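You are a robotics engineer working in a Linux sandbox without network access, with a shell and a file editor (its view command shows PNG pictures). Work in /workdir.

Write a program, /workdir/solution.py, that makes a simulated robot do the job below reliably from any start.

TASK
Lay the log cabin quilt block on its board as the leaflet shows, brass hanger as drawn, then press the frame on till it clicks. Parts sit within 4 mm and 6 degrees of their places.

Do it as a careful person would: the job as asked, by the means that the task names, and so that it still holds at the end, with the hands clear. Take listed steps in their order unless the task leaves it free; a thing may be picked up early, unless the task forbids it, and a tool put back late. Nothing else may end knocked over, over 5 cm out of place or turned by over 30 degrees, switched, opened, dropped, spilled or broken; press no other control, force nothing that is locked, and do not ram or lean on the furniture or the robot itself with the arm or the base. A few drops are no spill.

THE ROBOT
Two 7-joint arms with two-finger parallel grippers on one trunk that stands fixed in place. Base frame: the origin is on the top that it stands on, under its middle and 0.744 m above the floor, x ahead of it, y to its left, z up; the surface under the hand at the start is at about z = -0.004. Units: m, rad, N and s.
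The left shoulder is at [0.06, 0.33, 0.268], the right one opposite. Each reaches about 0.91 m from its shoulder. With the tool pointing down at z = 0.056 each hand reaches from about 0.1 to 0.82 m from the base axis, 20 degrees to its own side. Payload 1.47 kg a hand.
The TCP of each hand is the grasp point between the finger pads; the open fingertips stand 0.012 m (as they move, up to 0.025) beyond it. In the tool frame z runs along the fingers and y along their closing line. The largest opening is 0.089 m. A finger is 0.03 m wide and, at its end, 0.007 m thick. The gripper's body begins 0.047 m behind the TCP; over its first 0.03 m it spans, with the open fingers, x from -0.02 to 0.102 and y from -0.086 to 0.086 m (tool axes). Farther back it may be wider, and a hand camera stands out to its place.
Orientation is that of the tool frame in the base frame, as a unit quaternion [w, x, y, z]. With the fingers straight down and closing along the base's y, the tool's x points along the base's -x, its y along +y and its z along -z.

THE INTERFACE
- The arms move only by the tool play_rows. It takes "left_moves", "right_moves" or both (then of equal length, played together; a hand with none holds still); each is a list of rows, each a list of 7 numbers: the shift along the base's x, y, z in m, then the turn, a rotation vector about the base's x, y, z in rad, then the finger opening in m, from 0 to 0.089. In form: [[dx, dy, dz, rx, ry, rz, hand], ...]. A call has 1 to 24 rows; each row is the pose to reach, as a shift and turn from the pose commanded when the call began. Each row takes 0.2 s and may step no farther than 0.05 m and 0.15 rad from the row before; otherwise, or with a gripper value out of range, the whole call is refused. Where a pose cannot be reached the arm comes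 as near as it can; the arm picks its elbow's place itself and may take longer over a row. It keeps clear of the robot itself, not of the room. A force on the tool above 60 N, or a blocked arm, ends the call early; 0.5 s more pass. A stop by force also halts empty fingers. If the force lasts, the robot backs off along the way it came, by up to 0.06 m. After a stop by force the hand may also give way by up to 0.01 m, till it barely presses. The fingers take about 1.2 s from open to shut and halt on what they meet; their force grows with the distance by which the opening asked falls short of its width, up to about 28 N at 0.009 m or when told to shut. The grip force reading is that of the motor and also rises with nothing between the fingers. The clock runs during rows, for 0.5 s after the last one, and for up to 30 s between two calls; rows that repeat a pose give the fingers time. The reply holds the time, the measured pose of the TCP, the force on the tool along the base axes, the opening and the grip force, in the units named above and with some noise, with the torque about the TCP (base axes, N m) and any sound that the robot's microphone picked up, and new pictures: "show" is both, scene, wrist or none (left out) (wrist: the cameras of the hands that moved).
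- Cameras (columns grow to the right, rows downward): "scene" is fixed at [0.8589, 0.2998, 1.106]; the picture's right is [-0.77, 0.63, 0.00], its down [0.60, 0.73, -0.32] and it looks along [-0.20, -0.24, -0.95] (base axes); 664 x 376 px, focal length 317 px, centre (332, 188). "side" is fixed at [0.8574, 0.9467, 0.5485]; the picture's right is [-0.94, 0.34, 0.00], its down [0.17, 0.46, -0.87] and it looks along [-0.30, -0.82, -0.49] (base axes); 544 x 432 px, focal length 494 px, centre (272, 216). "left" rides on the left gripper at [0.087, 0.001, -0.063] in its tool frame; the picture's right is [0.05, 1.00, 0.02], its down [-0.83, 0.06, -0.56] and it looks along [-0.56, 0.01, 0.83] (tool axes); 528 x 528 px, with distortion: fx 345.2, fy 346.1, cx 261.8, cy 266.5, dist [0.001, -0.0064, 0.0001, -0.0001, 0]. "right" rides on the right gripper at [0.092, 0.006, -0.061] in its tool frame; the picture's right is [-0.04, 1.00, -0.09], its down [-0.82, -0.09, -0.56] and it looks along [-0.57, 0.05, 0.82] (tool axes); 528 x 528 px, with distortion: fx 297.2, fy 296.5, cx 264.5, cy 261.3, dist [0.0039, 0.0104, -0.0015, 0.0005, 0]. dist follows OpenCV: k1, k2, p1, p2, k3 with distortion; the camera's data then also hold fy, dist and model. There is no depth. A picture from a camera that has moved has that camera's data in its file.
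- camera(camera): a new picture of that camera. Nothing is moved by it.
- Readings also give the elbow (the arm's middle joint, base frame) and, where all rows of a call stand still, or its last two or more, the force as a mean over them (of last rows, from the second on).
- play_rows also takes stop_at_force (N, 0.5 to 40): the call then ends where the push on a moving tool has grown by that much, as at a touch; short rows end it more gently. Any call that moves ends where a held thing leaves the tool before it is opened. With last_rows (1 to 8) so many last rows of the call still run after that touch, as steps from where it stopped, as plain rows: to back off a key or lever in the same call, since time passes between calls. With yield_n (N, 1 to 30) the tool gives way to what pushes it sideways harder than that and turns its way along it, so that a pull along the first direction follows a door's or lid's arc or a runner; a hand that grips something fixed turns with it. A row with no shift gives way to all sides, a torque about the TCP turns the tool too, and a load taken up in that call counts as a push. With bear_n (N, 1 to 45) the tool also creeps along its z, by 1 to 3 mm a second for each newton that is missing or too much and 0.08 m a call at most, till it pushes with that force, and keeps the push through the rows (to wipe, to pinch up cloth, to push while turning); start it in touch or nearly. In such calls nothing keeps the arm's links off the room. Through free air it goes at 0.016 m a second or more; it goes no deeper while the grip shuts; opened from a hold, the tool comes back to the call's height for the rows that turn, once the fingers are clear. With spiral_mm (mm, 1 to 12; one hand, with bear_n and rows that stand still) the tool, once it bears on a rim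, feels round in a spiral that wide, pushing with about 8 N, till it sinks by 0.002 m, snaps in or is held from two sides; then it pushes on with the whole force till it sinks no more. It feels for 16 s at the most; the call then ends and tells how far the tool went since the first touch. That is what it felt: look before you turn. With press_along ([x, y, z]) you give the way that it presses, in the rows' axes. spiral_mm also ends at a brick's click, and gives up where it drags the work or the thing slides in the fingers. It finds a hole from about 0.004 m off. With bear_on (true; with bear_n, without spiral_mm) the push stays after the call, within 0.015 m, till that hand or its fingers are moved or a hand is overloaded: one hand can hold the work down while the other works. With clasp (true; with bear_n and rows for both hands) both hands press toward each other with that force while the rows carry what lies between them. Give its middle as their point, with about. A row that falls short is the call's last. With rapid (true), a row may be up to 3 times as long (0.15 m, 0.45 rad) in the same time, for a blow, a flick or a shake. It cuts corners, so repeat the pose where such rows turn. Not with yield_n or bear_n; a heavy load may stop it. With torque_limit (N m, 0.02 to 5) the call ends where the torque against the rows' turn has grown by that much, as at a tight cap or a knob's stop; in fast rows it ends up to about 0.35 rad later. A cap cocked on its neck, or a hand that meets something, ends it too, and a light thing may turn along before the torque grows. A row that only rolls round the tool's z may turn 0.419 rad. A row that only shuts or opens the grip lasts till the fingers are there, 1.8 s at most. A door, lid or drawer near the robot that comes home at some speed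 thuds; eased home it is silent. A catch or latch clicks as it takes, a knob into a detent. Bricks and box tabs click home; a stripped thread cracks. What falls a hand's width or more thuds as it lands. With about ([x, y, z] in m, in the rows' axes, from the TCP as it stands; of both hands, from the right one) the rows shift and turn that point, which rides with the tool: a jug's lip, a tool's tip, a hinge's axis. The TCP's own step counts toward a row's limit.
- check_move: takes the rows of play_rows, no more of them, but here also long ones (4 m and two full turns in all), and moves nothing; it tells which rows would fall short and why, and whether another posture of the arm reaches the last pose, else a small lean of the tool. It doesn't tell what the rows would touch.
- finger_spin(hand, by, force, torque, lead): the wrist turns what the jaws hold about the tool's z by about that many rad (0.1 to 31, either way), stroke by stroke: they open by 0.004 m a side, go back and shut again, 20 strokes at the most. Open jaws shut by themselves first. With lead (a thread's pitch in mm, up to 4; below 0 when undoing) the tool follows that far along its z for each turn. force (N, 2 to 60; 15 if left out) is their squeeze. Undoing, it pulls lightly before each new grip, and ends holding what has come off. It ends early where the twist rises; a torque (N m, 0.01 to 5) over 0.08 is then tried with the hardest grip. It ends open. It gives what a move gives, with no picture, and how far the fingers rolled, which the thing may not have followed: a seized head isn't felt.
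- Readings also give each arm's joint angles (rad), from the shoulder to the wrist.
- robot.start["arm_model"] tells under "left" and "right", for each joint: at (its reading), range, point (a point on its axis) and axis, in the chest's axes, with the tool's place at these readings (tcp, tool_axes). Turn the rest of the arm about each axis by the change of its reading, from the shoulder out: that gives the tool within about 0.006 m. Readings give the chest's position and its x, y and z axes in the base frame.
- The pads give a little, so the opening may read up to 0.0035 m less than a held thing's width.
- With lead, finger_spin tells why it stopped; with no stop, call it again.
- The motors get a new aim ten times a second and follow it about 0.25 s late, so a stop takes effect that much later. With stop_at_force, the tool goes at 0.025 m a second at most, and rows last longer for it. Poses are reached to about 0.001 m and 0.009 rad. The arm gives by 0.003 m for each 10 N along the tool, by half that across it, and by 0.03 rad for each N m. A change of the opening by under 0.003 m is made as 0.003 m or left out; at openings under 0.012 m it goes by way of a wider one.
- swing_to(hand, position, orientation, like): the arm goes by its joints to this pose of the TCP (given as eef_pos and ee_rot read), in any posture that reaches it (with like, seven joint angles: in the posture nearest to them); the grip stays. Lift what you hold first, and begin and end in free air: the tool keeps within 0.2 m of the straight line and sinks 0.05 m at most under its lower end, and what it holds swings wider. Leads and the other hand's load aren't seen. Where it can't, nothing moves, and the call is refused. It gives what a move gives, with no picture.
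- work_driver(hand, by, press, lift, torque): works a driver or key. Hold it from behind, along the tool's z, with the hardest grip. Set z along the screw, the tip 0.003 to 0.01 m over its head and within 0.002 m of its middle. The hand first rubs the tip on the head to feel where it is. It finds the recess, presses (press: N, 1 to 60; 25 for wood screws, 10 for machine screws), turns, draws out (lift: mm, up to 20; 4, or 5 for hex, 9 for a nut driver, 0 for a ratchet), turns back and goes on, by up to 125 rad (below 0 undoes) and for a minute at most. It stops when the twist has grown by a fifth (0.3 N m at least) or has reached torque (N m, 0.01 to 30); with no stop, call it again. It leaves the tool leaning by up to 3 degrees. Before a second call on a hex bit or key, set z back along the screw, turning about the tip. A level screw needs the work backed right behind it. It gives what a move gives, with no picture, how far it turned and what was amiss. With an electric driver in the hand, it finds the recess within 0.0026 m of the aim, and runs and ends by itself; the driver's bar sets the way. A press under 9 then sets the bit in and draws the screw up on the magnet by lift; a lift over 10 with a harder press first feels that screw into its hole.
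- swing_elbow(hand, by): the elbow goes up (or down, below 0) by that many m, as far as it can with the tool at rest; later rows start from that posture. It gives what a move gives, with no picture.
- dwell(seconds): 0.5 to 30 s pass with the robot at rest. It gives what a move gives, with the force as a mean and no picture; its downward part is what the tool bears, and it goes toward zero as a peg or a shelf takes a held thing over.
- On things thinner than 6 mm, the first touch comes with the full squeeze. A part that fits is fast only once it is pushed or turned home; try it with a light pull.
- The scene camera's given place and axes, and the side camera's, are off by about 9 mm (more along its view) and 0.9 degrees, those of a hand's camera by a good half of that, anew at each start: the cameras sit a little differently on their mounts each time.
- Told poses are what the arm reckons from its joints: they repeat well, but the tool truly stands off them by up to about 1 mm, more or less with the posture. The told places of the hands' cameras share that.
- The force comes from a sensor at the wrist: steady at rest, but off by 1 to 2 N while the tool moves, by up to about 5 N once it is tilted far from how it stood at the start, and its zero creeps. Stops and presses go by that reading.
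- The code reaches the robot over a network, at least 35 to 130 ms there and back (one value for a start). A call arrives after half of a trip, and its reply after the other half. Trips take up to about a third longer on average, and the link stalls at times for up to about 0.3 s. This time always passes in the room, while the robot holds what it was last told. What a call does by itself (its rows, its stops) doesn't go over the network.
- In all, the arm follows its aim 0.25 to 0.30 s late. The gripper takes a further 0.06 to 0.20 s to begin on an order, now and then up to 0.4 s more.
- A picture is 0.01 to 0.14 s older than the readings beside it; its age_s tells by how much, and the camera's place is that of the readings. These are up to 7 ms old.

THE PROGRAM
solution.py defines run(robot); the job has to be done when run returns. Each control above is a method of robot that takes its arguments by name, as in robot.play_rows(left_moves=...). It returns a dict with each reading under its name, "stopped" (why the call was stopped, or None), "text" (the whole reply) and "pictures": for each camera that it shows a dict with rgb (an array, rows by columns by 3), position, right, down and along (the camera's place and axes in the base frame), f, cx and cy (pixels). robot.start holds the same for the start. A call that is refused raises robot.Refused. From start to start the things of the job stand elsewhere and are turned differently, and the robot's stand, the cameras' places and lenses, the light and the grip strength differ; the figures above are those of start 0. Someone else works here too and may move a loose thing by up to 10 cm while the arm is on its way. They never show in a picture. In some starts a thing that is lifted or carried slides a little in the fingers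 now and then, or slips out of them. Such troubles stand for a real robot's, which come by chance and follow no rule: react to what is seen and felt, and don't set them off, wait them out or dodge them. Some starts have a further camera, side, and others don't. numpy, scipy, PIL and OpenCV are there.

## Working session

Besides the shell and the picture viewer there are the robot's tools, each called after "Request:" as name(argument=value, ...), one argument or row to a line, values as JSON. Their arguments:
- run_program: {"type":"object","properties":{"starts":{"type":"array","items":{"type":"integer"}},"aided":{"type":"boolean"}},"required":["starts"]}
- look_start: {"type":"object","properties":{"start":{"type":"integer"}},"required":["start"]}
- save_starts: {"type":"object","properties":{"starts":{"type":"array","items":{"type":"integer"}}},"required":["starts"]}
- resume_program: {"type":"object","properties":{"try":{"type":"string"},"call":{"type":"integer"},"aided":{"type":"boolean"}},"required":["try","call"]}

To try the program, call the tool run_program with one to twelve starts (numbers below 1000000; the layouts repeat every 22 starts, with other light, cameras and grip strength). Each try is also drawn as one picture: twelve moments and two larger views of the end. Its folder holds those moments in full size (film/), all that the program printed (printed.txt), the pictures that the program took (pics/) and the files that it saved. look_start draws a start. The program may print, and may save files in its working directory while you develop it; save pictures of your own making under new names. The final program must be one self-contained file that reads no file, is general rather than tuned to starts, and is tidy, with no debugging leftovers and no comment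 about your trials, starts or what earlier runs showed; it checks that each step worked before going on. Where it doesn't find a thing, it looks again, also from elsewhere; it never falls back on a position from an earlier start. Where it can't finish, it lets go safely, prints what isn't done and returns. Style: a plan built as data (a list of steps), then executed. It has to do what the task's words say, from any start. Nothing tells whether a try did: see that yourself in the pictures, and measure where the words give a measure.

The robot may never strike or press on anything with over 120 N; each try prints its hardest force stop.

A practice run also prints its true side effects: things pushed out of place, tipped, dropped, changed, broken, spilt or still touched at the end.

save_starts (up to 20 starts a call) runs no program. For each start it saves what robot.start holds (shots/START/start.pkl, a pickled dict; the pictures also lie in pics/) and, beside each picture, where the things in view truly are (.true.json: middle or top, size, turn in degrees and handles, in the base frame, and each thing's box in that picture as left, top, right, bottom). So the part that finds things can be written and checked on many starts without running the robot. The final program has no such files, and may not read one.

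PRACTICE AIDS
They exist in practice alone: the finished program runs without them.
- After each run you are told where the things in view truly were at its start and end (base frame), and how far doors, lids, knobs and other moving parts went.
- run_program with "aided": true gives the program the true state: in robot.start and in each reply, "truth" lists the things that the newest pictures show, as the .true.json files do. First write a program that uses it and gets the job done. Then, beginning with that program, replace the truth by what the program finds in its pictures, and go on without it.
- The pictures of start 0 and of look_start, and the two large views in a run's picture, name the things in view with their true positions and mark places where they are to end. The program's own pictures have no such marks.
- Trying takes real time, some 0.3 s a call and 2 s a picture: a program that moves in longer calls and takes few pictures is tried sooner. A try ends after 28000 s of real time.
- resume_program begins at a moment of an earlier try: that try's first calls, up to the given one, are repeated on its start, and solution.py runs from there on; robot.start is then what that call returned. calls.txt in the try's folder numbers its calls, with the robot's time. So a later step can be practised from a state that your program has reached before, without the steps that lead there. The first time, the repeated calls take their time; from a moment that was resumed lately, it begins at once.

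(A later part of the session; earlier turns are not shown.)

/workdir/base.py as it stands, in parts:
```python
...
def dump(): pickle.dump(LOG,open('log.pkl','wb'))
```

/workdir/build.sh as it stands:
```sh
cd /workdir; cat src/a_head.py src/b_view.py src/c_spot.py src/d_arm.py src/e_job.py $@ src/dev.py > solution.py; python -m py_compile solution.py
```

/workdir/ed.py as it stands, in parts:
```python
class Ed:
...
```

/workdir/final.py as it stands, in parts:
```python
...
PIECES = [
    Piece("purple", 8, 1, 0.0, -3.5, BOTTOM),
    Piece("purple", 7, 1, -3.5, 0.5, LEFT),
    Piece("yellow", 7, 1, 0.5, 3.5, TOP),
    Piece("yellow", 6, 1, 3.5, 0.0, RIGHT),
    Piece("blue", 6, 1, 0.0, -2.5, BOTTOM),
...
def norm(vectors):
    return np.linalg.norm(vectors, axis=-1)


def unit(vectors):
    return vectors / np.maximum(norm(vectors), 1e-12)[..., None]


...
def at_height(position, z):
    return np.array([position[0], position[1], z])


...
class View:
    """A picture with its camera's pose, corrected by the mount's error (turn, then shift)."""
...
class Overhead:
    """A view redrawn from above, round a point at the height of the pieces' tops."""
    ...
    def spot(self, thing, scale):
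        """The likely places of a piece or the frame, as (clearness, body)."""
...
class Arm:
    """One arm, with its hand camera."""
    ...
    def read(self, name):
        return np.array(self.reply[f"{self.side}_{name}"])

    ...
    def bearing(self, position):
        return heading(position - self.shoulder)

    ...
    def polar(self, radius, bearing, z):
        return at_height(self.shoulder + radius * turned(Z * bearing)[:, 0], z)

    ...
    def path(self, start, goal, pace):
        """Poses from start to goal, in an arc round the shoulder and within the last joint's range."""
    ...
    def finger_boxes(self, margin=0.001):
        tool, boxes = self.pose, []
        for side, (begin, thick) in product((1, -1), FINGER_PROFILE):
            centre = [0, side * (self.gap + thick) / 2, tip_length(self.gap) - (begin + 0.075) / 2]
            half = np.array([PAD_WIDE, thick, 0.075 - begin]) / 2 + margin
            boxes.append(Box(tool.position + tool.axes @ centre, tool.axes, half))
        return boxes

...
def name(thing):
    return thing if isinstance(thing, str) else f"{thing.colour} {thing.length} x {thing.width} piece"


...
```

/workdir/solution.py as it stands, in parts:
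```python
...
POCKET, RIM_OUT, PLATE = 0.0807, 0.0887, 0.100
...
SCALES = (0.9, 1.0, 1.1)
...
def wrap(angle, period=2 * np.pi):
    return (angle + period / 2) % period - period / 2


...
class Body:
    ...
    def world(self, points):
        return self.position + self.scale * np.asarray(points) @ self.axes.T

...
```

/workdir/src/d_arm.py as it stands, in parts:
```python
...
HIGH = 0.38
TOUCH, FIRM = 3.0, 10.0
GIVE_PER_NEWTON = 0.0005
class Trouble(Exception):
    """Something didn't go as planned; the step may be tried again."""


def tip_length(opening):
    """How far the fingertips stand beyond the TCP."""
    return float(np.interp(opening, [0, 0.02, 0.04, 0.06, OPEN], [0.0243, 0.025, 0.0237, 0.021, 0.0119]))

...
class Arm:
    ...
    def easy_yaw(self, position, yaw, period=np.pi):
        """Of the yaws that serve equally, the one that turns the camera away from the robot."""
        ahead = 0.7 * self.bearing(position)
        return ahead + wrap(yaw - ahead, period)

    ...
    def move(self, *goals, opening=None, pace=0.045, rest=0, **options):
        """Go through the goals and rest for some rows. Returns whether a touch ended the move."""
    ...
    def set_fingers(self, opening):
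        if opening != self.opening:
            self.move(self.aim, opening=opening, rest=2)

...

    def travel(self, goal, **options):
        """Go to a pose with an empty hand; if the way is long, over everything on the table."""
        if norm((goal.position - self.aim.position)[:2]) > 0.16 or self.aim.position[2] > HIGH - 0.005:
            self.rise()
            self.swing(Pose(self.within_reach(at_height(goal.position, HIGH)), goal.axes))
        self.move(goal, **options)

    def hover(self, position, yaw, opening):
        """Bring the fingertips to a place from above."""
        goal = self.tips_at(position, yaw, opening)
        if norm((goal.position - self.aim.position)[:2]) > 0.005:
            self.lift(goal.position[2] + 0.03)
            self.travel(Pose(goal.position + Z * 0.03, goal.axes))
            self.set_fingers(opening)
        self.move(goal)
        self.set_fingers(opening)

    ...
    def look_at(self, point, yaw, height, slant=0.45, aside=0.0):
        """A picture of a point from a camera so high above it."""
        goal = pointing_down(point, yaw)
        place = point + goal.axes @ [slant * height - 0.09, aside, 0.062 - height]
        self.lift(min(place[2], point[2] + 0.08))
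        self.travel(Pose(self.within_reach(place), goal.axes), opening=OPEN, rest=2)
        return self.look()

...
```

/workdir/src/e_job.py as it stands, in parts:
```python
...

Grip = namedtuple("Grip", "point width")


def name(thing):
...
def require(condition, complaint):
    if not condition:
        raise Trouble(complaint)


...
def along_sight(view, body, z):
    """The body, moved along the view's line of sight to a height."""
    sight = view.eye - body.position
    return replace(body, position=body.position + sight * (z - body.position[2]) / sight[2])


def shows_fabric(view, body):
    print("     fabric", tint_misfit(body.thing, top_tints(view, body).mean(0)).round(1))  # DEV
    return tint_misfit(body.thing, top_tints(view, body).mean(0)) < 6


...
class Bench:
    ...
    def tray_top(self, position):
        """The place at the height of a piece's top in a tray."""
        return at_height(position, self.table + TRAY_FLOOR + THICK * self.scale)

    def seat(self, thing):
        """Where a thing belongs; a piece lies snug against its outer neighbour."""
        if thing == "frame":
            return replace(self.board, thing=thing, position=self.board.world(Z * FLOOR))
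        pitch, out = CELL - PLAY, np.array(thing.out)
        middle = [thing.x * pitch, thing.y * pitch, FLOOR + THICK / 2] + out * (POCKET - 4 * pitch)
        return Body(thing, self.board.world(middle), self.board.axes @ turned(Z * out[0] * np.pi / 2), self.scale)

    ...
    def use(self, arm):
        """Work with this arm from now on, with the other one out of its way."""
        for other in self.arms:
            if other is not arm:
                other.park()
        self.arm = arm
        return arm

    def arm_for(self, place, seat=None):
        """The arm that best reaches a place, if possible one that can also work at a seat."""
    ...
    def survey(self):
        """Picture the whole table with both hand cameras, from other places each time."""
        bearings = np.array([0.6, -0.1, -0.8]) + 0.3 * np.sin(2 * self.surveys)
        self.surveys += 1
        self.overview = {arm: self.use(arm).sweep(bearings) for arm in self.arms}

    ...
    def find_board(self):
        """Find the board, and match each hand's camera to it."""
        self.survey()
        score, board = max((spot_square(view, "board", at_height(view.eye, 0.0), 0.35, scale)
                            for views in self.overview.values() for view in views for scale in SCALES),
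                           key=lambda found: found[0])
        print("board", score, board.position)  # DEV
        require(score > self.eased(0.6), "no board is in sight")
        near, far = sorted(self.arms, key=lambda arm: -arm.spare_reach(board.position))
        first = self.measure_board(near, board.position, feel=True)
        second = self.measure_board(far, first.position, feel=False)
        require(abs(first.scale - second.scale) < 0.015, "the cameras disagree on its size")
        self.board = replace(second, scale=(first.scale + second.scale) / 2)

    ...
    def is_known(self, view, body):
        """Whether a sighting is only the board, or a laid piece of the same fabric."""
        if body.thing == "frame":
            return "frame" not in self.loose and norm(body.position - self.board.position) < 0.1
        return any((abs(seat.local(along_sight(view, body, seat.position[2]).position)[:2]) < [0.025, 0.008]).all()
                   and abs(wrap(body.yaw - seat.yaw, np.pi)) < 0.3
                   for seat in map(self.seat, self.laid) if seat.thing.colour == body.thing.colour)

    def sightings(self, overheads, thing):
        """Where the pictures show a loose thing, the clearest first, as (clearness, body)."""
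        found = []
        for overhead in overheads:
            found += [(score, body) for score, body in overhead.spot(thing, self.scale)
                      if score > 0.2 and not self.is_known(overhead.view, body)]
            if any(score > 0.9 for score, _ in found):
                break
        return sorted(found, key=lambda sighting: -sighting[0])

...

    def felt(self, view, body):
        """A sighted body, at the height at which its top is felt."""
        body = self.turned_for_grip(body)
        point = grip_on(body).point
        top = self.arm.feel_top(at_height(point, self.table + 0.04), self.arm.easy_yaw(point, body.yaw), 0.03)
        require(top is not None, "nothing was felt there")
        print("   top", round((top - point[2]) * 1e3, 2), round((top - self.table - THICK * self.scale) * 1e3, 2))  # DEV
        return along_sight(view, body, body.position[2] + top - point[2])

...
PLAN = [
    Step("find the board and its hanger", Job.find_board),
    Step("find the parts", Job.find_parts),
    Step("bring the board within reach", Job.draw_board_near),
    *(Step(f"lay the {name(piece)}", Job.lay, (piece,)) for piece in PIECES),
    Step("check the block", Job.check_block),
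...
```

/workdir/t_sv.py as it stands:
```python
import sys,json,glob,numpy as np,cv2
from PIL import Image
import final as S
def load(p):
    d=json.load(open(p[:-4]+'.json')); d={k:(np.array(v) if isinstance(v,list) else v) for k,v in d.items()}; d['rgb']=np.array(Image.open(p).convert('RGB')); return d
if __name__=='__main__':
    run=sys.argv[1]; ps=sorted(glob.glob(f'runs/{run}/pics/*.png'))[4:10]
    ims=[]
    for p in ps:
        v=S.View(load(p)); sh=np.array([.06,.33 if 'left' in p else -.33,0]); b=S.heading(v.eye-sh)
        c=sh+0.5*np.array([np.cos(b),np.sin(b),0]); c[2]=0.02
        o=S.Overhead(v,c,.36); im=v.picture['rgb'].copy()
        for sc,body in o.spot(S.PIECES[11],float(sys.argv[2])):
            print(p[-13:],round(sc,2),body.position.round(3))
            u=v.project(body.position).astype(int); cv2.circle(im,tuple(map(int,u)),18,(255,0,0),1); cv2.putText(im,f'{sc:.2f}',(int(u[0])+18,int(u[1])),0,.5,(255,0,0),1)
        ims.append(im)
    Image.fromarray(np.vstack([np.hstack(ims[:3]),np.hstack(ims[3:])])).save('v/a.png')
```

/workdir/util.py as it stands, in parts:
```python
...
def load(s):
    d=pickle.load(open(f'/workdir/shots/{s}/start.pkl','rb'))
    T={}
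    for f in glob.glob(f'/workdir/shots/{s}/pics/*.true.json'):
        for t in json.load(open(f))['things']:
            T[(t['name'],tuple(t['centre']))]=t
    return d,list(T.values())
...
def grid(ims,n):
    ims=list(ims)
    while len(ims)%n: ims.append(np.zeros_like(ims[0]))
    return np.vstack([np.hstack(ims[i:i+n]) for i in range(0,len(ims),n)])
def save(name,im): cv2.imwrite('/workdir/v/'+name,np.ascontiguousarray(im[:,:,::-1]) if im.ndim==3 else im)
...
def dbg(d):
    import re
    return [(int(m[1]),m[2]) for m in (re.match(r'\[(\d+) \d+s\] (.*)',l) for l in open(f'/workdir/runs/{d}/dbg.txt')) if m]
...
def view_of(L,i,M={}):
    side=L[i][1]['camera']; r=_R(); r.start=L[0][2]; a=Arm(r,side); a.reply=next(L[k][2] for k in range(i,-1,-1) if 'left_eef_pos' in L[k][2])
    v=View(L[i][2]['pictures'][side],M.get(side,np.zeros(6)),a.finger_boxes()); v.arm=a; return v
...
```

View /workdir/v/a.png

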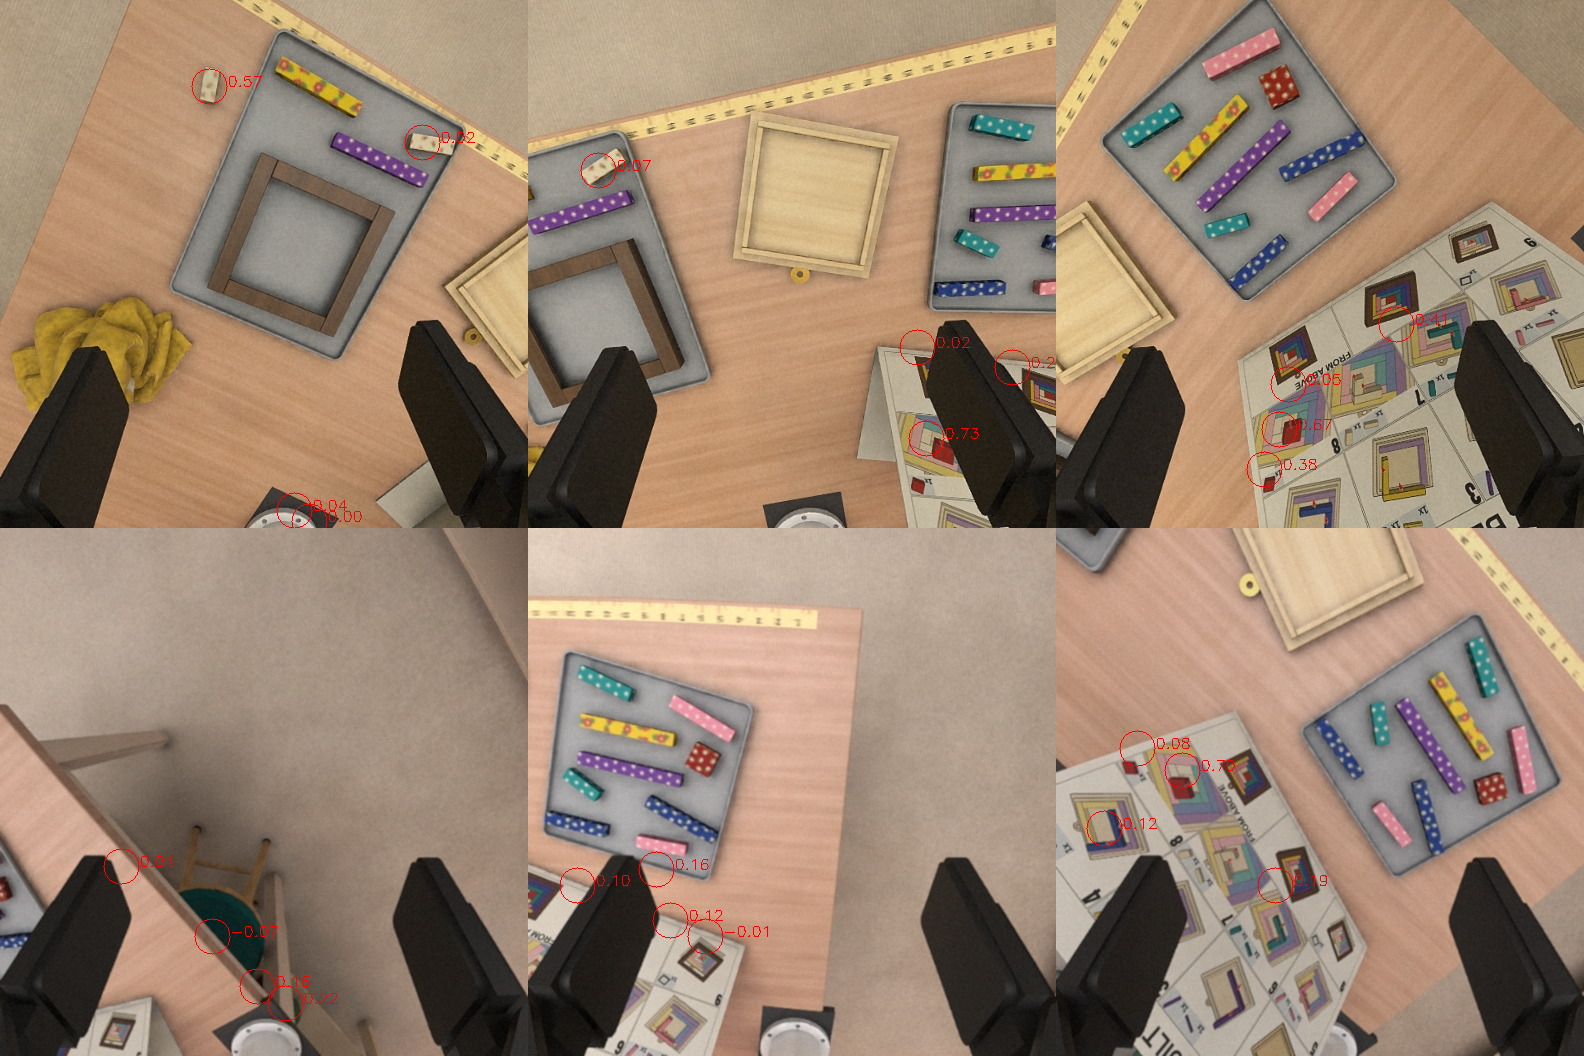

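View /workdir/v/b.png

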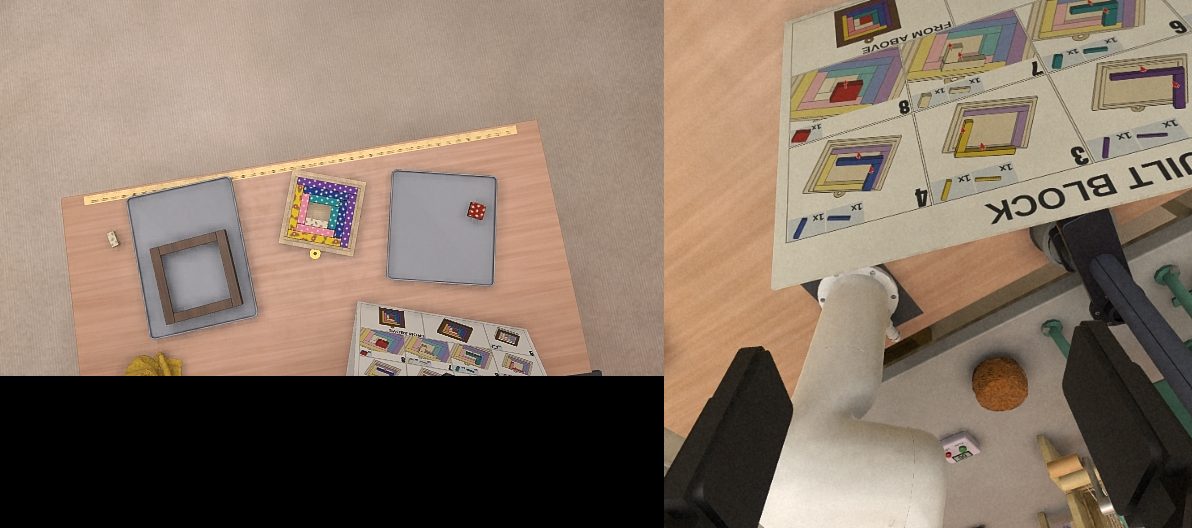

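```bash
cd /workdir && ls runs/*/log.pkl | wc -l; ls runs/*/log.pkl | sed 's/.*start//; s/\/.*//' | sort -nu | tr '\n' ' '; cat util.py | head -60; cat score.py | head -40; cat slim.sh
```

```text
86
0 1 2 4 5 6 7 8 9 10 11 12 13 14 15 16 17 18 19 20 21 22 23 24 25 26 27 28 29 31 32 33 34 35 36 37 38 39 40 41 42 43 44 45 46 47 48 49 50 51 52 53 54 55 57 60 63 65 68 74 import pickle,json,glob,cv2,numpy as np
def load(s):
    d=pickle.load(open(f'/workdir/shots/{s}/start.pkl','rb'))
    T={}
    for f in glob.glob(f'/workdir/shots/{s}/pics/*.true.json'):
        for t in json.load(open(f))['things']:
            T[(t['name'],tuple(t['centre']))]=t
    return d,list(T.values())
def proj(p,X):
    X=np.asarray(X,float); R=np.array([p['right'],p['down'],p['along']])
    c=(X-p['position'])@R.T
    z=np.maximum(c[...,2],1e-3)
    x=c[...,0]/z;y=c[...,1]/z
    if 'dist' in p:
        k1,k2,p1,p2,k3=p['dist']; r=x*x+y*y; g=1+k1*r+k2*r*r+k3*r**3
        x,y=x*g+2*p1*x*y+p2*(r+2*x*x),y*g+p1*(r+2*y*y)+2*p2*x*y
    return np.stack([p['f']*x+p['cx'],p.get('fy',p['f'])*y+p['cy']],-1)
def rect(p,o,a,b,w,h,interp=cv2.INTER_CUBIC):
    j,i=np.meshgrid(np.arange(w),np.arange(h))
    X=np.asarray(o)+j[...,None]*np.asarray(a)+i[...,None]*np.asarray(b)
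    uv=proj(p,X).astype(np.float32)
    return cv2.remap(p['rgb'],uv[...,0],uv[...,1],interp)
def grid(ims,n):
    ims=list(ims)
    while len(ims)%n: ims.append(np.zeros_like(ims[0]))
    return np.vstack([np.hstack(ims[i:i+n]) for i in range(0,len(ims),n)])
def save(name,im): cv2.imwrite('/workdir/v/'+name,np.ascontiguousarray(im[:,:,::-1]) if im.ndim==3 else im)
def truth(s):
    "pieces in PIECES order, board, frame, leaflet"
    T=json.load(open(f'/workdir/shots/{s}/pics/000_scene.true.json'))['things']
    P=[t for t in T if t['name'] in('hearth square','quilt strip')]
    return P[::-1],{t['name']:t for t in load(s)[1]}
def loadlog(d):
    L=pickle.load(open(f'/workdir/runs/{d}/log.pkl','rb'))
    for n,kw,r in L:
        for p in (r.get('pictures') or {}).values(): p['rgb']=cv2.imdecode(p['rgb'],1)
    return L
def dbg(d):
    import re
    return [(int(m[1]),m[2]) for m in (re.match(r'\[(\d+) \d+s\] (.*)',l) for l in open(f'/workdir/runs/{d}/dbg.txt')) if m]
def draw(v,bodies,outline,col=(0,255,0),im=None,k=1):
    im=cv2.resize(v.picture['rgb'],None,fx=k,fy=k,interpolation=cv2.INTER_CUBIC) if im is None else im
    for b in bodies:
        for p in v.project(b.world(outline(v,b).point)): cv2.circle(im,tuple(np.round(((p+.5)*k-.5)*16).astype(int).tolist()),12,col,-1,cv2.LINE_AA,4)
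    return im
def crop(im,p,r,size,label=''):
    c=cv2.resize(cv2.getRectSubPix(im,(2*r,2*r),tuple(map(float,p))),(size,size))
    for th,co in((3,(0,0,0)),(1,(255,255,255))): cv2.putText(c,label,(2,12),0,.4,co,th)
    return c
def code():
    return ''.join(open('/workdir/src/'+f).read() for f in('a_head.py','b_view.py','c_spot.py','d_arm.py','e_job.py'))+'''
np.set_printoptions(precision=4,suppress=True,linewidth=200)
class _R: pass
def mounts(run):
    L=pickle.load(open(f'/workdir/runs/{run}/log.pkl','rb')); M={}
    for i,t in dbg(run):
        if t.startswith('mount'):
            j=max(k for k in range(i+1) if L[k][0]=='camera'); M[L[j][1]['camera']]=np.array(t.split('[')[1].split(']')[0].split(),float)
        if t.startswith('MOUNT'): M[t.split()[1]]=np.array(t.split('[')[1].split(']')[0].split(),float)
    return M
"score.py RUNGLOB: errors of the pieces against the nominal pattern, from the last truth in aided logs"
from util import *
import sys
exec(code())
for r in sorted(glob.glob(f'runs/{sys.argv[1]}_*')):
    L=pickle.load(open(r+'/log.pkl','rb'))
    for n,kw,q in L[::-1]:
        T=q.get('truth') or []; P=[t for t in T if t['name'] in('hearth square','quilt strip')][::-1]; F=[t for t in T if t['name']=='block frame']
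        if q.get('pictures') and len(P)==13 and F: break
    B=[t for n,kw,q in L if q.get('pictures') for t in q.get('truth') or [] if t['name']=='backing board']; s=B[0]['size'][1]/.224
    yaw=np.radians(B[-1]['yaw']); yaw+=wrap(np.radians(F[0]['yaw'])-yaw,np.pi/2); R=turned(Z*yaw)
    E=np.array([(np.subtract(t['centre'],F[0]['centre'])@R)[:2]-np.array([p.x,p.y])*CELL*s for t,p in zip(P,PIECES)])
    print(r[5:],'max mm',(norm(E).max()*1e3).round(1),'board moved',(norm(np.subtract(B[-1]['centre'],B[0]['centre']))*1e3).round(),B[-1]['yaw']-B[0]['yaw'])
# drop the bulky files of old runs
for r in "$@"; do rm -rf runs/${r}_*/pics; done; df -h /workdir | tail -1
```

```bash
cd /workdir && mkdir -p sv && cat > mk_sv.py <<'E'
"cache the first survey of each start with truth and all sightings"
from util import *
import sys,os,final as S
cv2.setNumThreads(1)
runs={}
for f in sorted(glob.glob('runs/*/log.pkl')):
    r=f.split('/')[1]
    if os.path.exists(f'runs/{r}/dbg.txt') and 'resume' not in open(f'runs/{r}/dbg.txt').read(200) and int(r[:3])>=19: runs[int(r.split('start')[1])]=r
for s,r in sorted(runs.items())[int(sys.argv[1])::2]:
    if os.path.exists(f'sv/{s}.pkl'): continue
    L=pickle.load(open(f'runs/{r}/log.pkl','rb')); cks=sorted(glob.glob(f'runs/{r}/ck*.pkl'),key=lambda f:int(f.split('ck')[-1][:-4]))
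    if not cks: continue
    ck=pickle.load(open(cks[0],'rb')); M=dict(zip(('left','right'),[a[0] for a in ck['arms']])); scale=ck['board'][3]; table=ck['board'][1][2]
    cams=[(kw['camera'],q) for n,kw,q in L if n=='camera'][:6]
    T={}
    for q in [L[0][2]]+[q for _,q in cams]:
        for t in q.get('truth') or []: T.setdefault(t['name'],t)
    P=[t for t in L[0][2]['truth'] if t['name'] in('hearth square','quilt strip')][::-1]
    class R: start=L[0][2]
    V=[];found=[]
    for k,(side,q) in enumerate(cams):
        arm=S.Arm(R,side); arm.reply=next(x[2] for x in L[:[id(x[2]) for x in L].index(id(q))+1][::-1] if 'left_eef_pos' in x[2])
        p=dict(q['pictures'][side]); p['rgb']=cv2.imdecode(p['rgb'],1); v=S.View(p,M[side],arm.finger_boxes()); V.append(v)
        o=S.Overhead(v,S.at_height(arm.polar(.5,arm.bearing(v.eye),0),table+S.TRAY_FLOOR+S.THICK*scale),.36)
        for th in [*S.PIECES,'frame']: found+=[(k,sc,b) for sc,b in o.spot(th,scale)]
    pickle.dump(dict(run=r,V=V,found=found,P=P,T=T,scale=scale,table=table,board=ck['board']),open(f'sv/{s}.pkl','wb')); print(s,r,len(P),flush=True)
E
export OMP_NUM_THREADS=1 OPENBLAS_NUM_THREADS=1; (python mk_sv.py 0 > sv0.log 2>&1 &) ; (python mk_sv.py 1 > sv1.log 2>&1 &); sleep 200; cat sv0.log sv1.log
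```

```text
0 019_start0 13
1 020_start1 13
```

```bash
cd /workdir && cat > t_tall.py <<'E'
from util import *
import sys,time,final as S
from final import *
from itertools import combinations
from t_sv import load as lp
def rays(view,px):
    lens=view.picture; K=np.array([[lens['f'],0,lens['cx']],[0,lens.get('fy',lens['f']),lens['cy']],[0,0,1]])
    xy=cv2.undistortPoints(px[:,None].astype(float),K,np.array(lens['dist'],float))[:,0]
    return unit(np.c_[xy,np.ones(len(xy))]@view.axes.T)
def cloud(V):
    sift=cv2.SIFT_create(); F=[]
    for v in V:
        k,d=sift.detectAndCompute(v.picture['rgb'],None); F.append((v,rays(v,cv2.KeyPoint_convert(k)),d))
    out=[]
    for (a,ra,da),(b,rb,db) in combinations(F,2):
        D=cdist(da,db); j=D.argmin(1); s=np.partition(D,1,axis=1); ok=s[:,0]<.75*s[:,1]
        u,w=ra[ok],rb[j[ok]]; n=np.cross(u,w); base=b.eye-a.eye
        t=(np.cross(base,w)*n).sum(1)/norm(n)**2; keep=(abs(unit(n)@base)<.002)&(norm(n)>.15)&(t>.1)
        out.append((a.eye+u*t[:,None])[keep])
    return np.concatenate(out)
if __name__=='__main__':
    ims=[]
    for f in sorted(glob.glob('sv/*.pkl'))[:12]:
        d=pickle.load(open(f,'rb')); t0=time.time(); C=cloud(d['V']); C[:,2]-=d['table']
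        print(f,len(C),(C[:,2]>.045).sum(),round(time.time()-t0,1),d['T'].get('leaflet'))
        im=np.zeros((300,500,3),np.uint8); px=lambda p:(int(250-p[1]*250),int(250-p[0]*250))
        for p in C: cv2.circle(im,px(p),1,(255,0,0) if p[2]>.045 else (0,160,0) if p[2]>-.02 else (0,0,255),-1)
        ims.append(im)
    save('a.png',grid(ims,3))
E
sleep 400; python t_tall.py
```

```text
sv/0.pkl 151 71 0.7 {'name': 'leaflet', 'centre': [0.25, -0.281, 0.129], 'size': [0.42, 0.193, 0.265], 'yaw': 99.0, 'tilt': 0, 'foot_top_z': [-0.004, 0.262]}
sv/1.pkl 126 11 0.6 {'name': 'leaflet', 'centre': [0.226, -0.301, 0.131], 'size': [0.42, 0.193, 0.265], 'yaw': 86.0, 'tilt': 0, 'foot_top_z': [-0.002, 0.263]}
sv/2.pkl 212 86 1.0 {'name': 'leaflet', 'centre': [0.24, -0.171, 0.126], 'size': [0.42, 0.193, 0.265], 'yaw': 91.0, 'tilt': 0, 'foot_top_z': [-0.007, 0.258]}
sv/4.pkl 98 4 0.8 {'name': 'leaflet', 'centre': [0.235, -0.33, 0.129], 'size': [0.42, 0.193, 0.265], 'yaw': 99.0, 'tilt': 0, 'foot_top_z': [-0.004, 0.262]}
sv/5.pkl 94 34 0.8 {'name': 'leaflet', 'centre': [0.223, -0.327, 0.13], 'size': [0.42, 0.193, 0.265], 'yaw': 85.0, 'tilt': 0, 'foot_top_z': [-0.002, 0.263]}
sv/6.pkl 79 42 0.7 {'name': 'leaflet', 'centre': [0.233, -0.241, 0.128], 'size': [0.42, 0.193, 0.265], 'yaw': 85.0, 'tilt': 0, 'foot_top_z': [-0.004, 0.261]}
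sv/7.pkl 162 27 1.0 {'name': 'leaflet', 'centre': [0.256, -0.254, 0.132], 'size': [0.42, 0.193, 0.265], 'yaw': 92.0, 'tilt': 0, 'foot_top_z': [0.0, 0.265]}
sv/8.pkl 104 17 0.9 {'name': 'leaflet', 'centre': [0.235, -0.161, 0.129], 'size': [0.42, 0.193, 0.265], 'yaw': 86.0, 'tilt': 0, 'foot_top_z': [-0.004, 0.262]}
```

View /workdir/v/a.png

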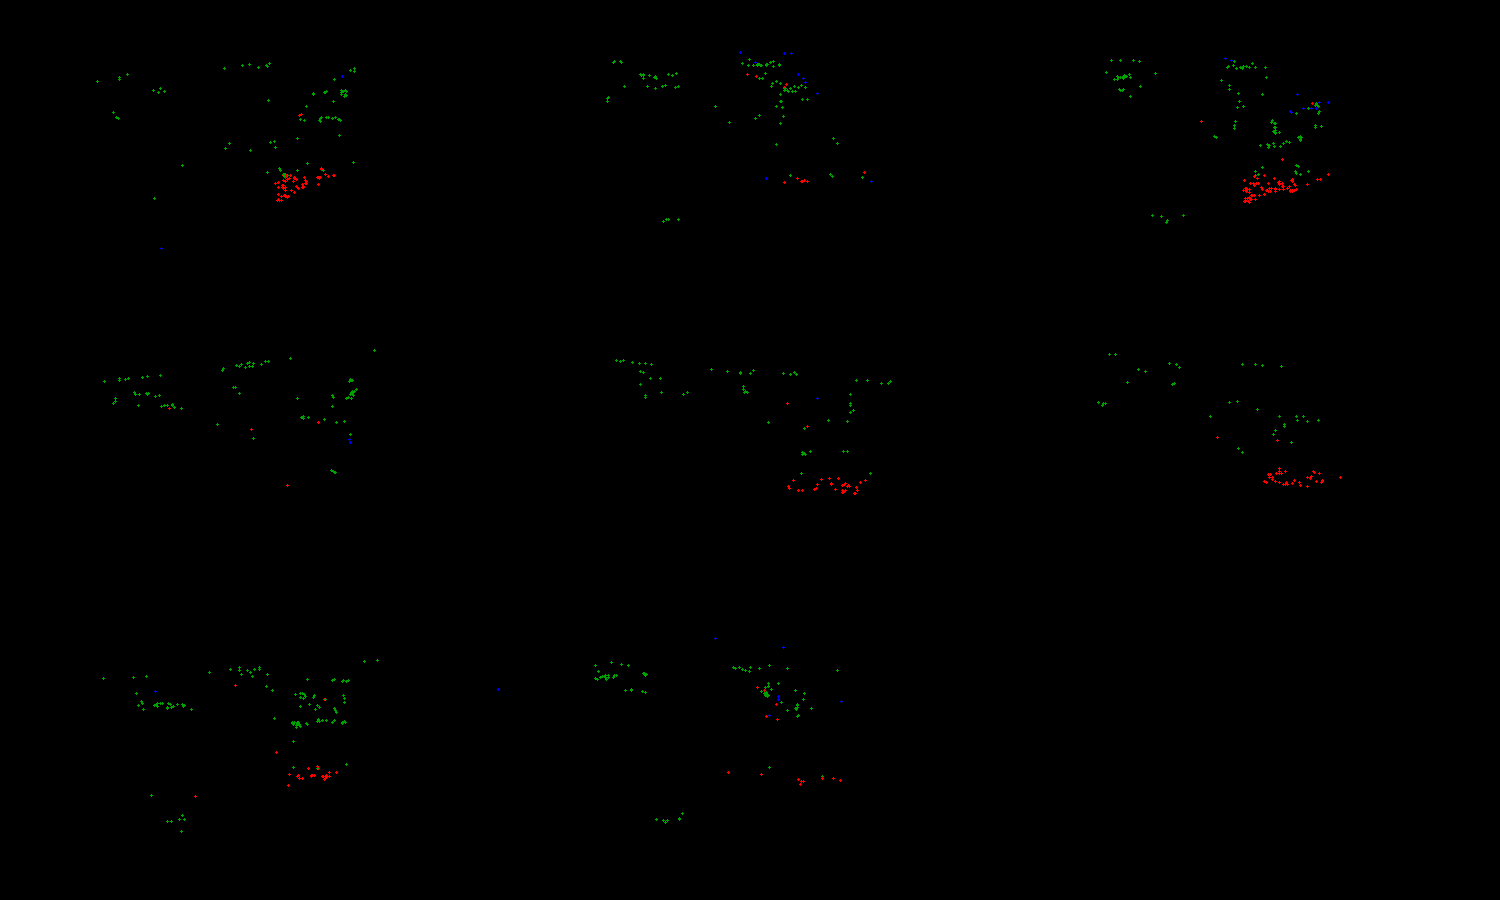

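```bash
cd /workdir && cat > t_fs.py <<'E'
from util import *
import sys,final as S
from final import *
for f in sorted(glob.glob('sv/*.pkl'),key=lambda f:int(f[3:-4])):
    d=pickle.load(open(f,'rb')); out=[]
    for th,t in zip([*PIECES,'frame'],d['P']+[d['T']['block frame']]):
        F=[(k,s,b) for k,s,b in d['found'] if b.thing==th]; true=lambda b:norm((b.position-t['centre'])[:2])<.03
        T=[s for k,s,b in F if true(b)] or [0]; W=max([(s,k,b.position) for k,s,b in F if not true(b) and not(th=='frame' and norm(b.position-d['board'][1])<.1)] or [(0,0,np.zeros(3))],key=lambda x:x[0])
        if max(T)<.75 or W[0]>.4: out.append(f"{name(th).replace(' x 1 piece','')}: T{np.round(T,2)} F{W[0]:.2f}@{W[2][:2].round(2)}")
    print(f[3:-4],'; '.join(out))
E
sleep 560; python t_fs.py
```

```text
0 purple 7: T[1.   0.   0.   0.96 0.   0.   0.  ] F0.53@[ 0.56 -0.31]; blue 5: T[0.87 0.89 0.87] F0.43@[ 0.52 -0.34]; cream 2: T[0.99 1.  ] F0.49@[ 0.25 -0.29]; red 2 x 2 piece: T[ 1.    0.38 -0.09  1.  ] F0.43@[ 0.18 -0.19]; frame: T[0.97] F0.62@[ 0.63 -0.25]
1 purple 7: T[ 0.99  0.    0.95 -0.04  0.98] F0.57@[ 0.55 -0.23]; yellow 6: T[0.98 0.09 0.99] F0.43@[0.65 0.33]; blue 6: T[0.   0.93 0.51 0.91 0.91] F0.50@[ 0.45 -0.18]; blue 5: T[0.93 0.93 0.  ] F0.72@[ 0.51 -0.3 ]; teal 4: T[ 0.98  1.    0.03  0.98  1.    0.57 -0.05  0.55  0.99  0.66  0.01] F0.59@[0.7  0.33]; teal 3: T[1. 1. 1. 1. 1. 1. 1.] F0.41@[ 0.65 -0.19]; cream 3: T[1. 1. 1.] F0.52@[ 0.44 -0.37]; cream 2: T[1. 1.] F0.41@[ 0.43 -0.37]
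2 yellow 6: T[0.97 0.97 0.97 0.96] F0.43@[ 0.6  -0.15]; teal 3: T[ 1.   1.  -0.3  1.   1.   1.   1. ] F0.45@[ 0.67 -0.12]; cream 3: T[1. 1. 1.] F0.62@[ 0.24 -0.25]; cream 2: T[1. 1.] F0.77@[0.21 0.02]; red 2 x 2 piece: T[ 0.    0.02  1.    1.    0.99  1.    0.    0.   -0.14] F0.68@[0.2 0. ]
4 purple 7: T[0.99 0.18 0.   1.   1.   0.   0.  ] F0.63@[ 0.57 -0.28]; yellow 7: T[0.99 0.99 0.99] F0.40@[0.63 0.42]; yellow 6: T[ 0.99 -0.06  0.82  0.82] F0.56@[ 0.62 -0.28]; pink 4: T[1. 1.] F0.48@[ 0.23 -0.4 ]; cream 2: T[0.99 1.  ] F0.70@[ 0.18 -0.18]; red 2 x 2 piece: T[1. 1.] F0.58@[ 0.18 -0.21]; frame: T[0.86] F0.49@[0.47 0.31]
5 purple 8: T[0.   0.98 0.98 0.76] F0.52@[ 0.56 -0.24]; purple 7: T[ 0.99  1.   -0.06  0.98] F0.60@[ 0.52 -0.35]; pink 4: T[1.   0.   0.99] F0.43@[ 0.18 -0.25]; teal 3: T[1.   0.34 1.   0.  ] F0.46@[ 0.6  -0.25]; cream 2: T[0.99 1.  ] F0.81@[ 0.16 -0.43]; red 2 x 2 piece: T[1.   0.32 0.98 0.31] F0.57@[ 0.2 -0.2]; frame: T[0.74] F0.35@[ 0.35 -0.42]
6 yellow 6: T[1. 1. 1.] F0.42@[ 0.58 -0.18]; blue 6: T[0.79 0.8  0.97 0.79] F0.46@[ 0.44 -0.14]; teal 3: T[ 1.    1.    1.    1.    0.06 -0.04  0.67] F0.42@[ 0.42 -0.32]; cream 2: T[1. 1.] F0.73@[ 0.15 -0.32]; frame: T[0.88] F0.57@[ 0.47 -0.19]
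7 purple 7: T[0.   0.   0.   0.99 0.07 0.99 0.04] F0.50@[ 0.56 -0.32]; cream 2: T[1. 1.] F0.53@[ 0.22 -0.32]; frame: T[0.66 0.9 ] F0.49@[ 0.23 -0.02]
8 yellow 6: T[1.   0.95 0.   0.   0.86 0.92 0.92 0.99 0.01] F0.47@[0.64 0.46]; blue 6: T[0.81 0.04 0.85 0.81 0.87 0.33] F0.71@[ 0.64 -0.16]; pink 4: T[1. 1. 1.] F0.49@[ 0.23 -0.26]; teal 4: T[ 0.    0.    1.    1.    1.    1.   -0.06  1.    0.32  1.  ] F0.42@[0.5  0.02]; cream 2: T[0.56] F0.67@[0.23 0.03]; red 2 x 2 piece: T[1.   1.   0.9  0.99 0.3  0.25 1.   1.   0.28] F0.61@[ 0.22 -0.04]
9 purple 8: T[1.   1.   1.   1.   0.47 0.  ] F0.47@[ 0.57 -0.12]; pink 4: T[0.99 1.   0.  ] F0.48@[ 0.19 -0.22]; red 2 x 2 piece: T[ 0.    1.    0.06  1.    0.86  1.   -0.05 -0.06  0.98  1.    0.88] F0.42@[ 0.27 -0.03]; frame: T[0.68 0.83] F0.56@[0.47 0.38]
10 purple 7: T[ 1.   -0.01  1.    1.  ] F0.50@[ 0.54 -0.22]; blue 6: T[0.72 0.46 0.   0.93 0.93] F0.69@[ 0.44 -0.13]; cream 3: T[1. 1.] F0.49@[ 0.34 -0.34]; cream 2: T[0.88 0.96] F0.67@[0.2  0.01]; red 2 x 2 piece: T[ 0.    0.95  0.95  0.78  0.02 -0.    0.  ] F0.59@[ 0.18 -0.  ]; frame: T[0.97 0.83] F0.49@[0.22 0.03]
11 yellow 7: T[0.99 0.23 0.99 1.  ] F0.55@[ 0.46 -0.32]; yellow 6: T[0.99 0.99 0.95 0.95] F0.45@[0.65 0.31]; pink 4: T[1. 1.] F0.40@[ 0.21 -0.19]; teal 3: T[0. 0. 0. 1. 1. 1. 1.] F0.42@[ 0.67 -0.23]; cream 2: T[1.   0.98] F0.63@[ 0.11 -0.26]
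12 purple 8: T[ 1.    1.   -0.27  0.99  0.99] F0.40@[0.61 0.44]; yellow 6: T[0.98 0.98 0.98 0.98 0.99] F0.47@[ 0.63 -0.1 ]; cream 2: T[0.99] F0.52@[ 0.21 -0.04]
13 purple 7: T[ 0.    0.98 -0.02  1.    1.    0.98] F0.51@[ 0.56 -0.25]; yellow 7: T[0. 0. 1. 1. 1.] F0.41@[ 0.51 -0.28]; yellow 6: T[0.99 0.99 0.   0.96 0.96] F0.41@[0.65 0.34]; pink 4: T[1. 1. 1.] F0.64@[ 0.2  -0.15]; teal 3: T[1.   1.   1.   0.61 1.   1.  ] F0.46@[ 0.47 -0.31]; cream 2: T[0.99 1.  ] F0.78@[ 0.23 -0.08]; red 2 x 2 piece: T[ 1.    0.28  0.52  0.98  0.52 -0.05] F0.42@[ 0.21 -0.1 ]; frame: T[0.44 0.8 ] F0.56@[ 0.19 -0.03]
14 purple 7: T[0.99 0.75 0.89] F0.42@[ 0.55 -0.21]; blue 6: T[0.   0.   0.94 0.94 0.   0.  ] F0.48@[ 0.42 -0.15]; cream 2: T[1. 1.] F0.53@[ 0.45 -0.4 ]
15 pink 4: T[1. 1.] F0.51@[ 0.26 -0.33]; cream 3: T[1. 1.] F0.44@[ 0.12 -0.08]; cream 2: T[0.85 0.99] F0.67@[ 0.17 -0.06]; frame: T[0.82] F0.73@[0.46 0.4 ]
16 purple 8: T[0. 1. 0. 1.] F0.47@[0.65 0.52]; yellow 7: T[ 0.    0.    1.   -0.15  0.98  0.98  0.03  1.    1.  ] F0.43@[0.68 0.65]; yellow 6: T[1.] F0.43@[ 0.59 -0.04]; blue 6: T[0.91 0.95 0.94 0.22 0.7  0.05 0.46] F0.56@[0.45 0.05]; cream 3: T[0.89 0.01 1.  ] F0.62@[0.24 0.1 ]; cream 2: T[0.92] F0.99@[0.22 0.12]
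17 purple 8: T[0. 0. 1. 1.] F0.47@[0.65 0.32]; purple 7: T[0.   0.08 0.99] F0.43@[ 0.55 -0.24]; yellow 7: T[0.   0.   0.91 0.91 0.99 1.  ] F0.55@[ 0.5  -0.33]; blue 6: T[0.77 0.77 0.77 0.94 0.28] F0.70@[ 0.65 -0.35]; pink 4: T[1. 1.] F0.44@[ 0.22 -0.36]; cream 2: T[1. 1.] F0.81@[ 0.2  -0.37]
18 blue 6: T[0.97 0.96 0.97 0.96 0.82 0.96 0.96] F0.54@[ 0.63 -0.14]; cream 3: T[1. 1. 1. 1.] F0.45@[ 0.34 -0.35]; cream 2: T[1. 0.] F0.52@[0.16 0.06]; frame: T[0.95 0.63] F0.40@[ 0.3 -0.1]
19 cream 3: T[1.   0.99] F0.47@[ 0.08 -0.28]; cream 2: T[0. 1. 0. 1.] F0.53@[0.11 0.35]; frame: T[0.97 0.5 ] F0.43@[ 0.22 -0.5 ]
20 blue 6: T[0.72 0.45 0.86 0.94] F0.73@[ 0.47 -0.2 ]; pink 4: T[1. 1.] F0.52@[ 0.19 -0.1 ]; cream 3: T[0.94] F0.42@[ 0.22 -0.3 ]; cream 2: T[0.83 0.89] F0.49@[ 0.24 -0.23]; red 2 x 2 piece: T[0.98 0.11 0.98 1.   0.22] F0.42@[ 0.23 -0.12]
21 cream 2: T[0.98] F0.58@[0.25 0.01]; red 2 x 2 piece: T[ 1.    0.99 -0.1   0.31  0.99  0.99  0.99] F0.54@[ 0.24 -0.06]; frame: T[0.74] F0.27@[0.3  0.62]
22 teal 4: T[1.   1.   0.   0.   0.81 1.  ] F0.75@[ 0.53 -0.21]; cream 2: T[1. 1.] F0.60@[ 0.2  -0.12]; frame: T[0.98 0.67] F0.48@[ 0.34 -0.2 ]
```

```bash
cd /workdir && pkill -f mk_sv.py; cp -r src src_035; cat ed.py; python - <<'E'
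from ed import Ed
a=Ed('d_arm.py')
a('''TOUCH, FIRM = 3.0, 10.0''','''TOUCH, BUMP, FIRM = 3.0, 5.0, 10.0''')
a('''    """Something didn't go as planned; the step may be tried again."""
''','''    """Something didn't go as planned; the step may be tried again."""


class Blocked(Trouble):
    """A hand met something where the way should have been free."""
''')
a('''    def travel(self, goal, **options):''','''    def approach(self, goal, **options):
        """Slowly to a pose in free air, giving up at a touch."""
        if self.move(goal, stop_at_force=BUMP, **options):
            raise Blocked(f"something is in the {self.side} hand's way")

    def travel(self, goal, **options):''')
a('''goal.axes))
        self.move(goal, **options)''','''goal.axes))
        self.approach(goal, **options)''')
a('''        self.move(goal)
        self.set_fingers(opening)''','''        self.approach(goal)
        self.set_fingers(opening)''')
e=Ed('e_job.py')
e('''Grip = namedtuple("Grip", "point width")
''','''Grip = namedtuple("Grip", "point width")
Sighting = namedtuple("Sighting", "score view body")
''')
e('''def shows_fabric(view, body):''','''def apart(a, b):
    return norm((a.position - b.position)[:2])


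def clearest_first(sightings):
    return sorted(sightings, key=lambda sighting: -sighting.score)


def shows_fabric(view, body):''')
e('''        bearings = np.array([0.6, -0.1, -0.8]) + 0.3 * np.sin(2 * self.surveys)''','''        bearings = np.linspace(0.95, -0.85, 5) + 0.2 * np.sin(2 * self.surveys)''')
e('''for view in views for scale in SCALES),''','''for view in views[1:] for scale in SCALES),''')
s=open('src/e_job.py').read()
i,j=s.index('    def sightings(self, overheads, thing):'),s.index('    def felt(self, view, body):')
s=s[:i]+'''    def sightings(self, overhead, thing):
        """Where a picture seems to show a loose thing."""
        return [Sighting(score, overhead.view, body) for score, body in overhead.spot(thing, self.scale)
                if score > 0.2 and not self.is_known(overhead.view, body)]

    def agree(self, a, b):
        """Whether two lines of sight meet just over the table; those to a drawing on the leaflet meet higher up."""
        return abs(wrap(a.body.yaw - b.body.yaw, np.pi / 2)) < 0.2 and any(
            apart(along_sight(a.view, a.body, z), along_sight(b.view, b.body, z)) < 0.012
            for z in self.table + np.linspace(0, 0.035, 8))

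    def places(self, overheads, thing):
        """Where two pictures agree that a loose thing lies, the clearest first."""
        seen, agreed, places = [], [], []
        for overhead in overheads:
            new = self.sightings(overhead, thing)
            agreed += [clearest_first((a, b))[0]._replace(score=a.score * b.score)
                       for a, b in product(new, seen) if self.agree(a, b)]
            seen += new
            if any(sighting.score > 0.8 for sighting in agreed):
                break
        for sighting in clearest_first(agreed):
            if all(apart(sighting.body, place) > 0.03 for place in places):
                print("  place", name(thing), round(sighting.score, 2), sighting.body.position)  # DEV
                places.append(sighting.body)
        return places

    def find_parts(self):
        if self.failures:
            self.survey()
        overheads = self.overheads()
        self.loose = {thing: body for thing in [*PIECES, "frame"] for body in self.places(overheads, thing)[:1]}
        require(self.loose, "no parts are in sight")
        self.first_seen = dict(self.loose)
        corners = self.board.world(list(product((PLATE, -PLATE), (PLATE, -PLATE), [0])))
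        self.work_area = Delaunay(np.r_[corners, [body.position for body in self.loose.values()]][:, :2])

    def guesses(self, thing):
        """Places to look for a thing: where it was, unless that keeps failing, and what a new survey shows."""
        if thing in self.loose and self.failures % 4 < 3:
            yield self.loose[thing]
        self.survey()
        yield from self.places(self.overheads(), thing)[:2]

    def close_look(self, guess, within):
        """Look along a thing with the arm that is to take it. Returns the clearest sighting near the guess."""
        arm = self.use(self.arm_for(guess.position, self.seat(guess.thing).position))
        place = self.tray_top(guess.position)
        yaw = arm.easy_yaw(place, guess.yaw + 0.5 * np.sin(2 * self.failures))
        best = Sighting(0.0, arm.look_at(place, yaw, 0.25 if guess.thing == "frame" else 0.2, slant=0.5), guess)
        for up in 0, 0.012, 0.024:
            if best.score < 0.9:
                found = self.sightings(Overhead(best.view, place + Z * up, 0.13), guess.thing)
                best = clearest_first([best, *(s for s in found if apart(s.body, guess) < within)])[0]
        print("   close", arm.side, round(best.score, 2), best.body.position, (best.body.position - guess.position) * 1e3)  # DEV
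        return best

    def locate(self, thing):
        """Find a loose thing from close by and by touch."""
        for guess in self.guesses(thing):
            try:
                score, view, body = self.close_look(guess, within=0.115)
            except Blocked:
                self.loose.pop(thing, None)
                raise
            if apart(body, guess) > 0.03:
                score, view, body = self.close_look(body, within=0.04)
            if score > 0.6 - 0.05 * self.failures:
                return self.felt(view, body)
            # Part way in its seat, a piece doesn't stand out from a neighbour of the same fabric.
            at_seat = thing != "frame" and norm(guess.position - self.seat(thing).position) < 0.02
            if at_seat and shows_fabric(view, guess):
                return self.felt(view, guess)
        raise Trouble(f"the {name(thing)} wasn't found")

'''+s[j:]
open('src/e_job.py','w').write(s)
E
grep -n "loose" src/e_job.py; sh build.sh; cat >> solution.py <<'E'
PLAN[:] = PLAN[:2]
E
```

```text
class Ed:
    def __init__(s,p): s.p='/workdir/src/'+p; s.s=open(s.p).read()
    def __call__(s,a,b):
        assert s.s.count(a)==1,(s.s.count(a),a)
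        s.s=s.s.replace(a,b); open(s.p,'w').write(s.s); return s
    def between(s,a,b,new):
        i=s.s.index(a); j=s.s.index(b,i); s.s=s.s[:i]+new+s.s[j:]; open(s.p,'w').write(s.s); return s
98:        self.loose = {}
235:    # ---- the loose parts
244:            return "frame" not in self.loose and norm(body.position - self.board.position) < 0.1
250:        """Where a picture seems to show a loose thing."""
261:        """Where two pictures agree that a loose thing lies, the clearest first."""
280:        self.loose = {thing: body for thing in [*PIECES, "frame"] for body in self.places(overheads, thing)[:1]}
281:        require(self.loose, "no parts are in sight")
282:        self.first_seen = dict(self.loose)
284:        self.work_area = Delaunay(np.r_[corners, [body.position for body in self.loose.values()]][:, :2])
288:        if thing in self.loose and self.failures % 4 < 3:
289:            yield self.loose[thing]
307:        """Find a loose thing from close by and by touch."""
312:                self.loose.pop(thing, None)
347:        taken = [box for other in (self.board, body, *self.loose.values()) for box in other.boxes(0.002)]
383:            body = self.loose[thing] = self.locate(thing)
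439:        """Note that the held thing now lies loose under the hand."""
441:        self.loose[body.thing] = replace(body, axes=turned(Z * body.yaw))
538:        del self.loose[piece]
```

```bash
cd /workdir && python - <<'E'
from ed import Ed
e=Ed('e_job.py')
e('np.linspace(0.95, -0.85, 5)','np.linspace(0.9, -0.9, 5)')('views[1:] for scale','views for scale')
E
sh build.sh; cat >> solution.py <<'E'
PLAN[:] = PLAN[:2]
E
```

```text
(no output)
```

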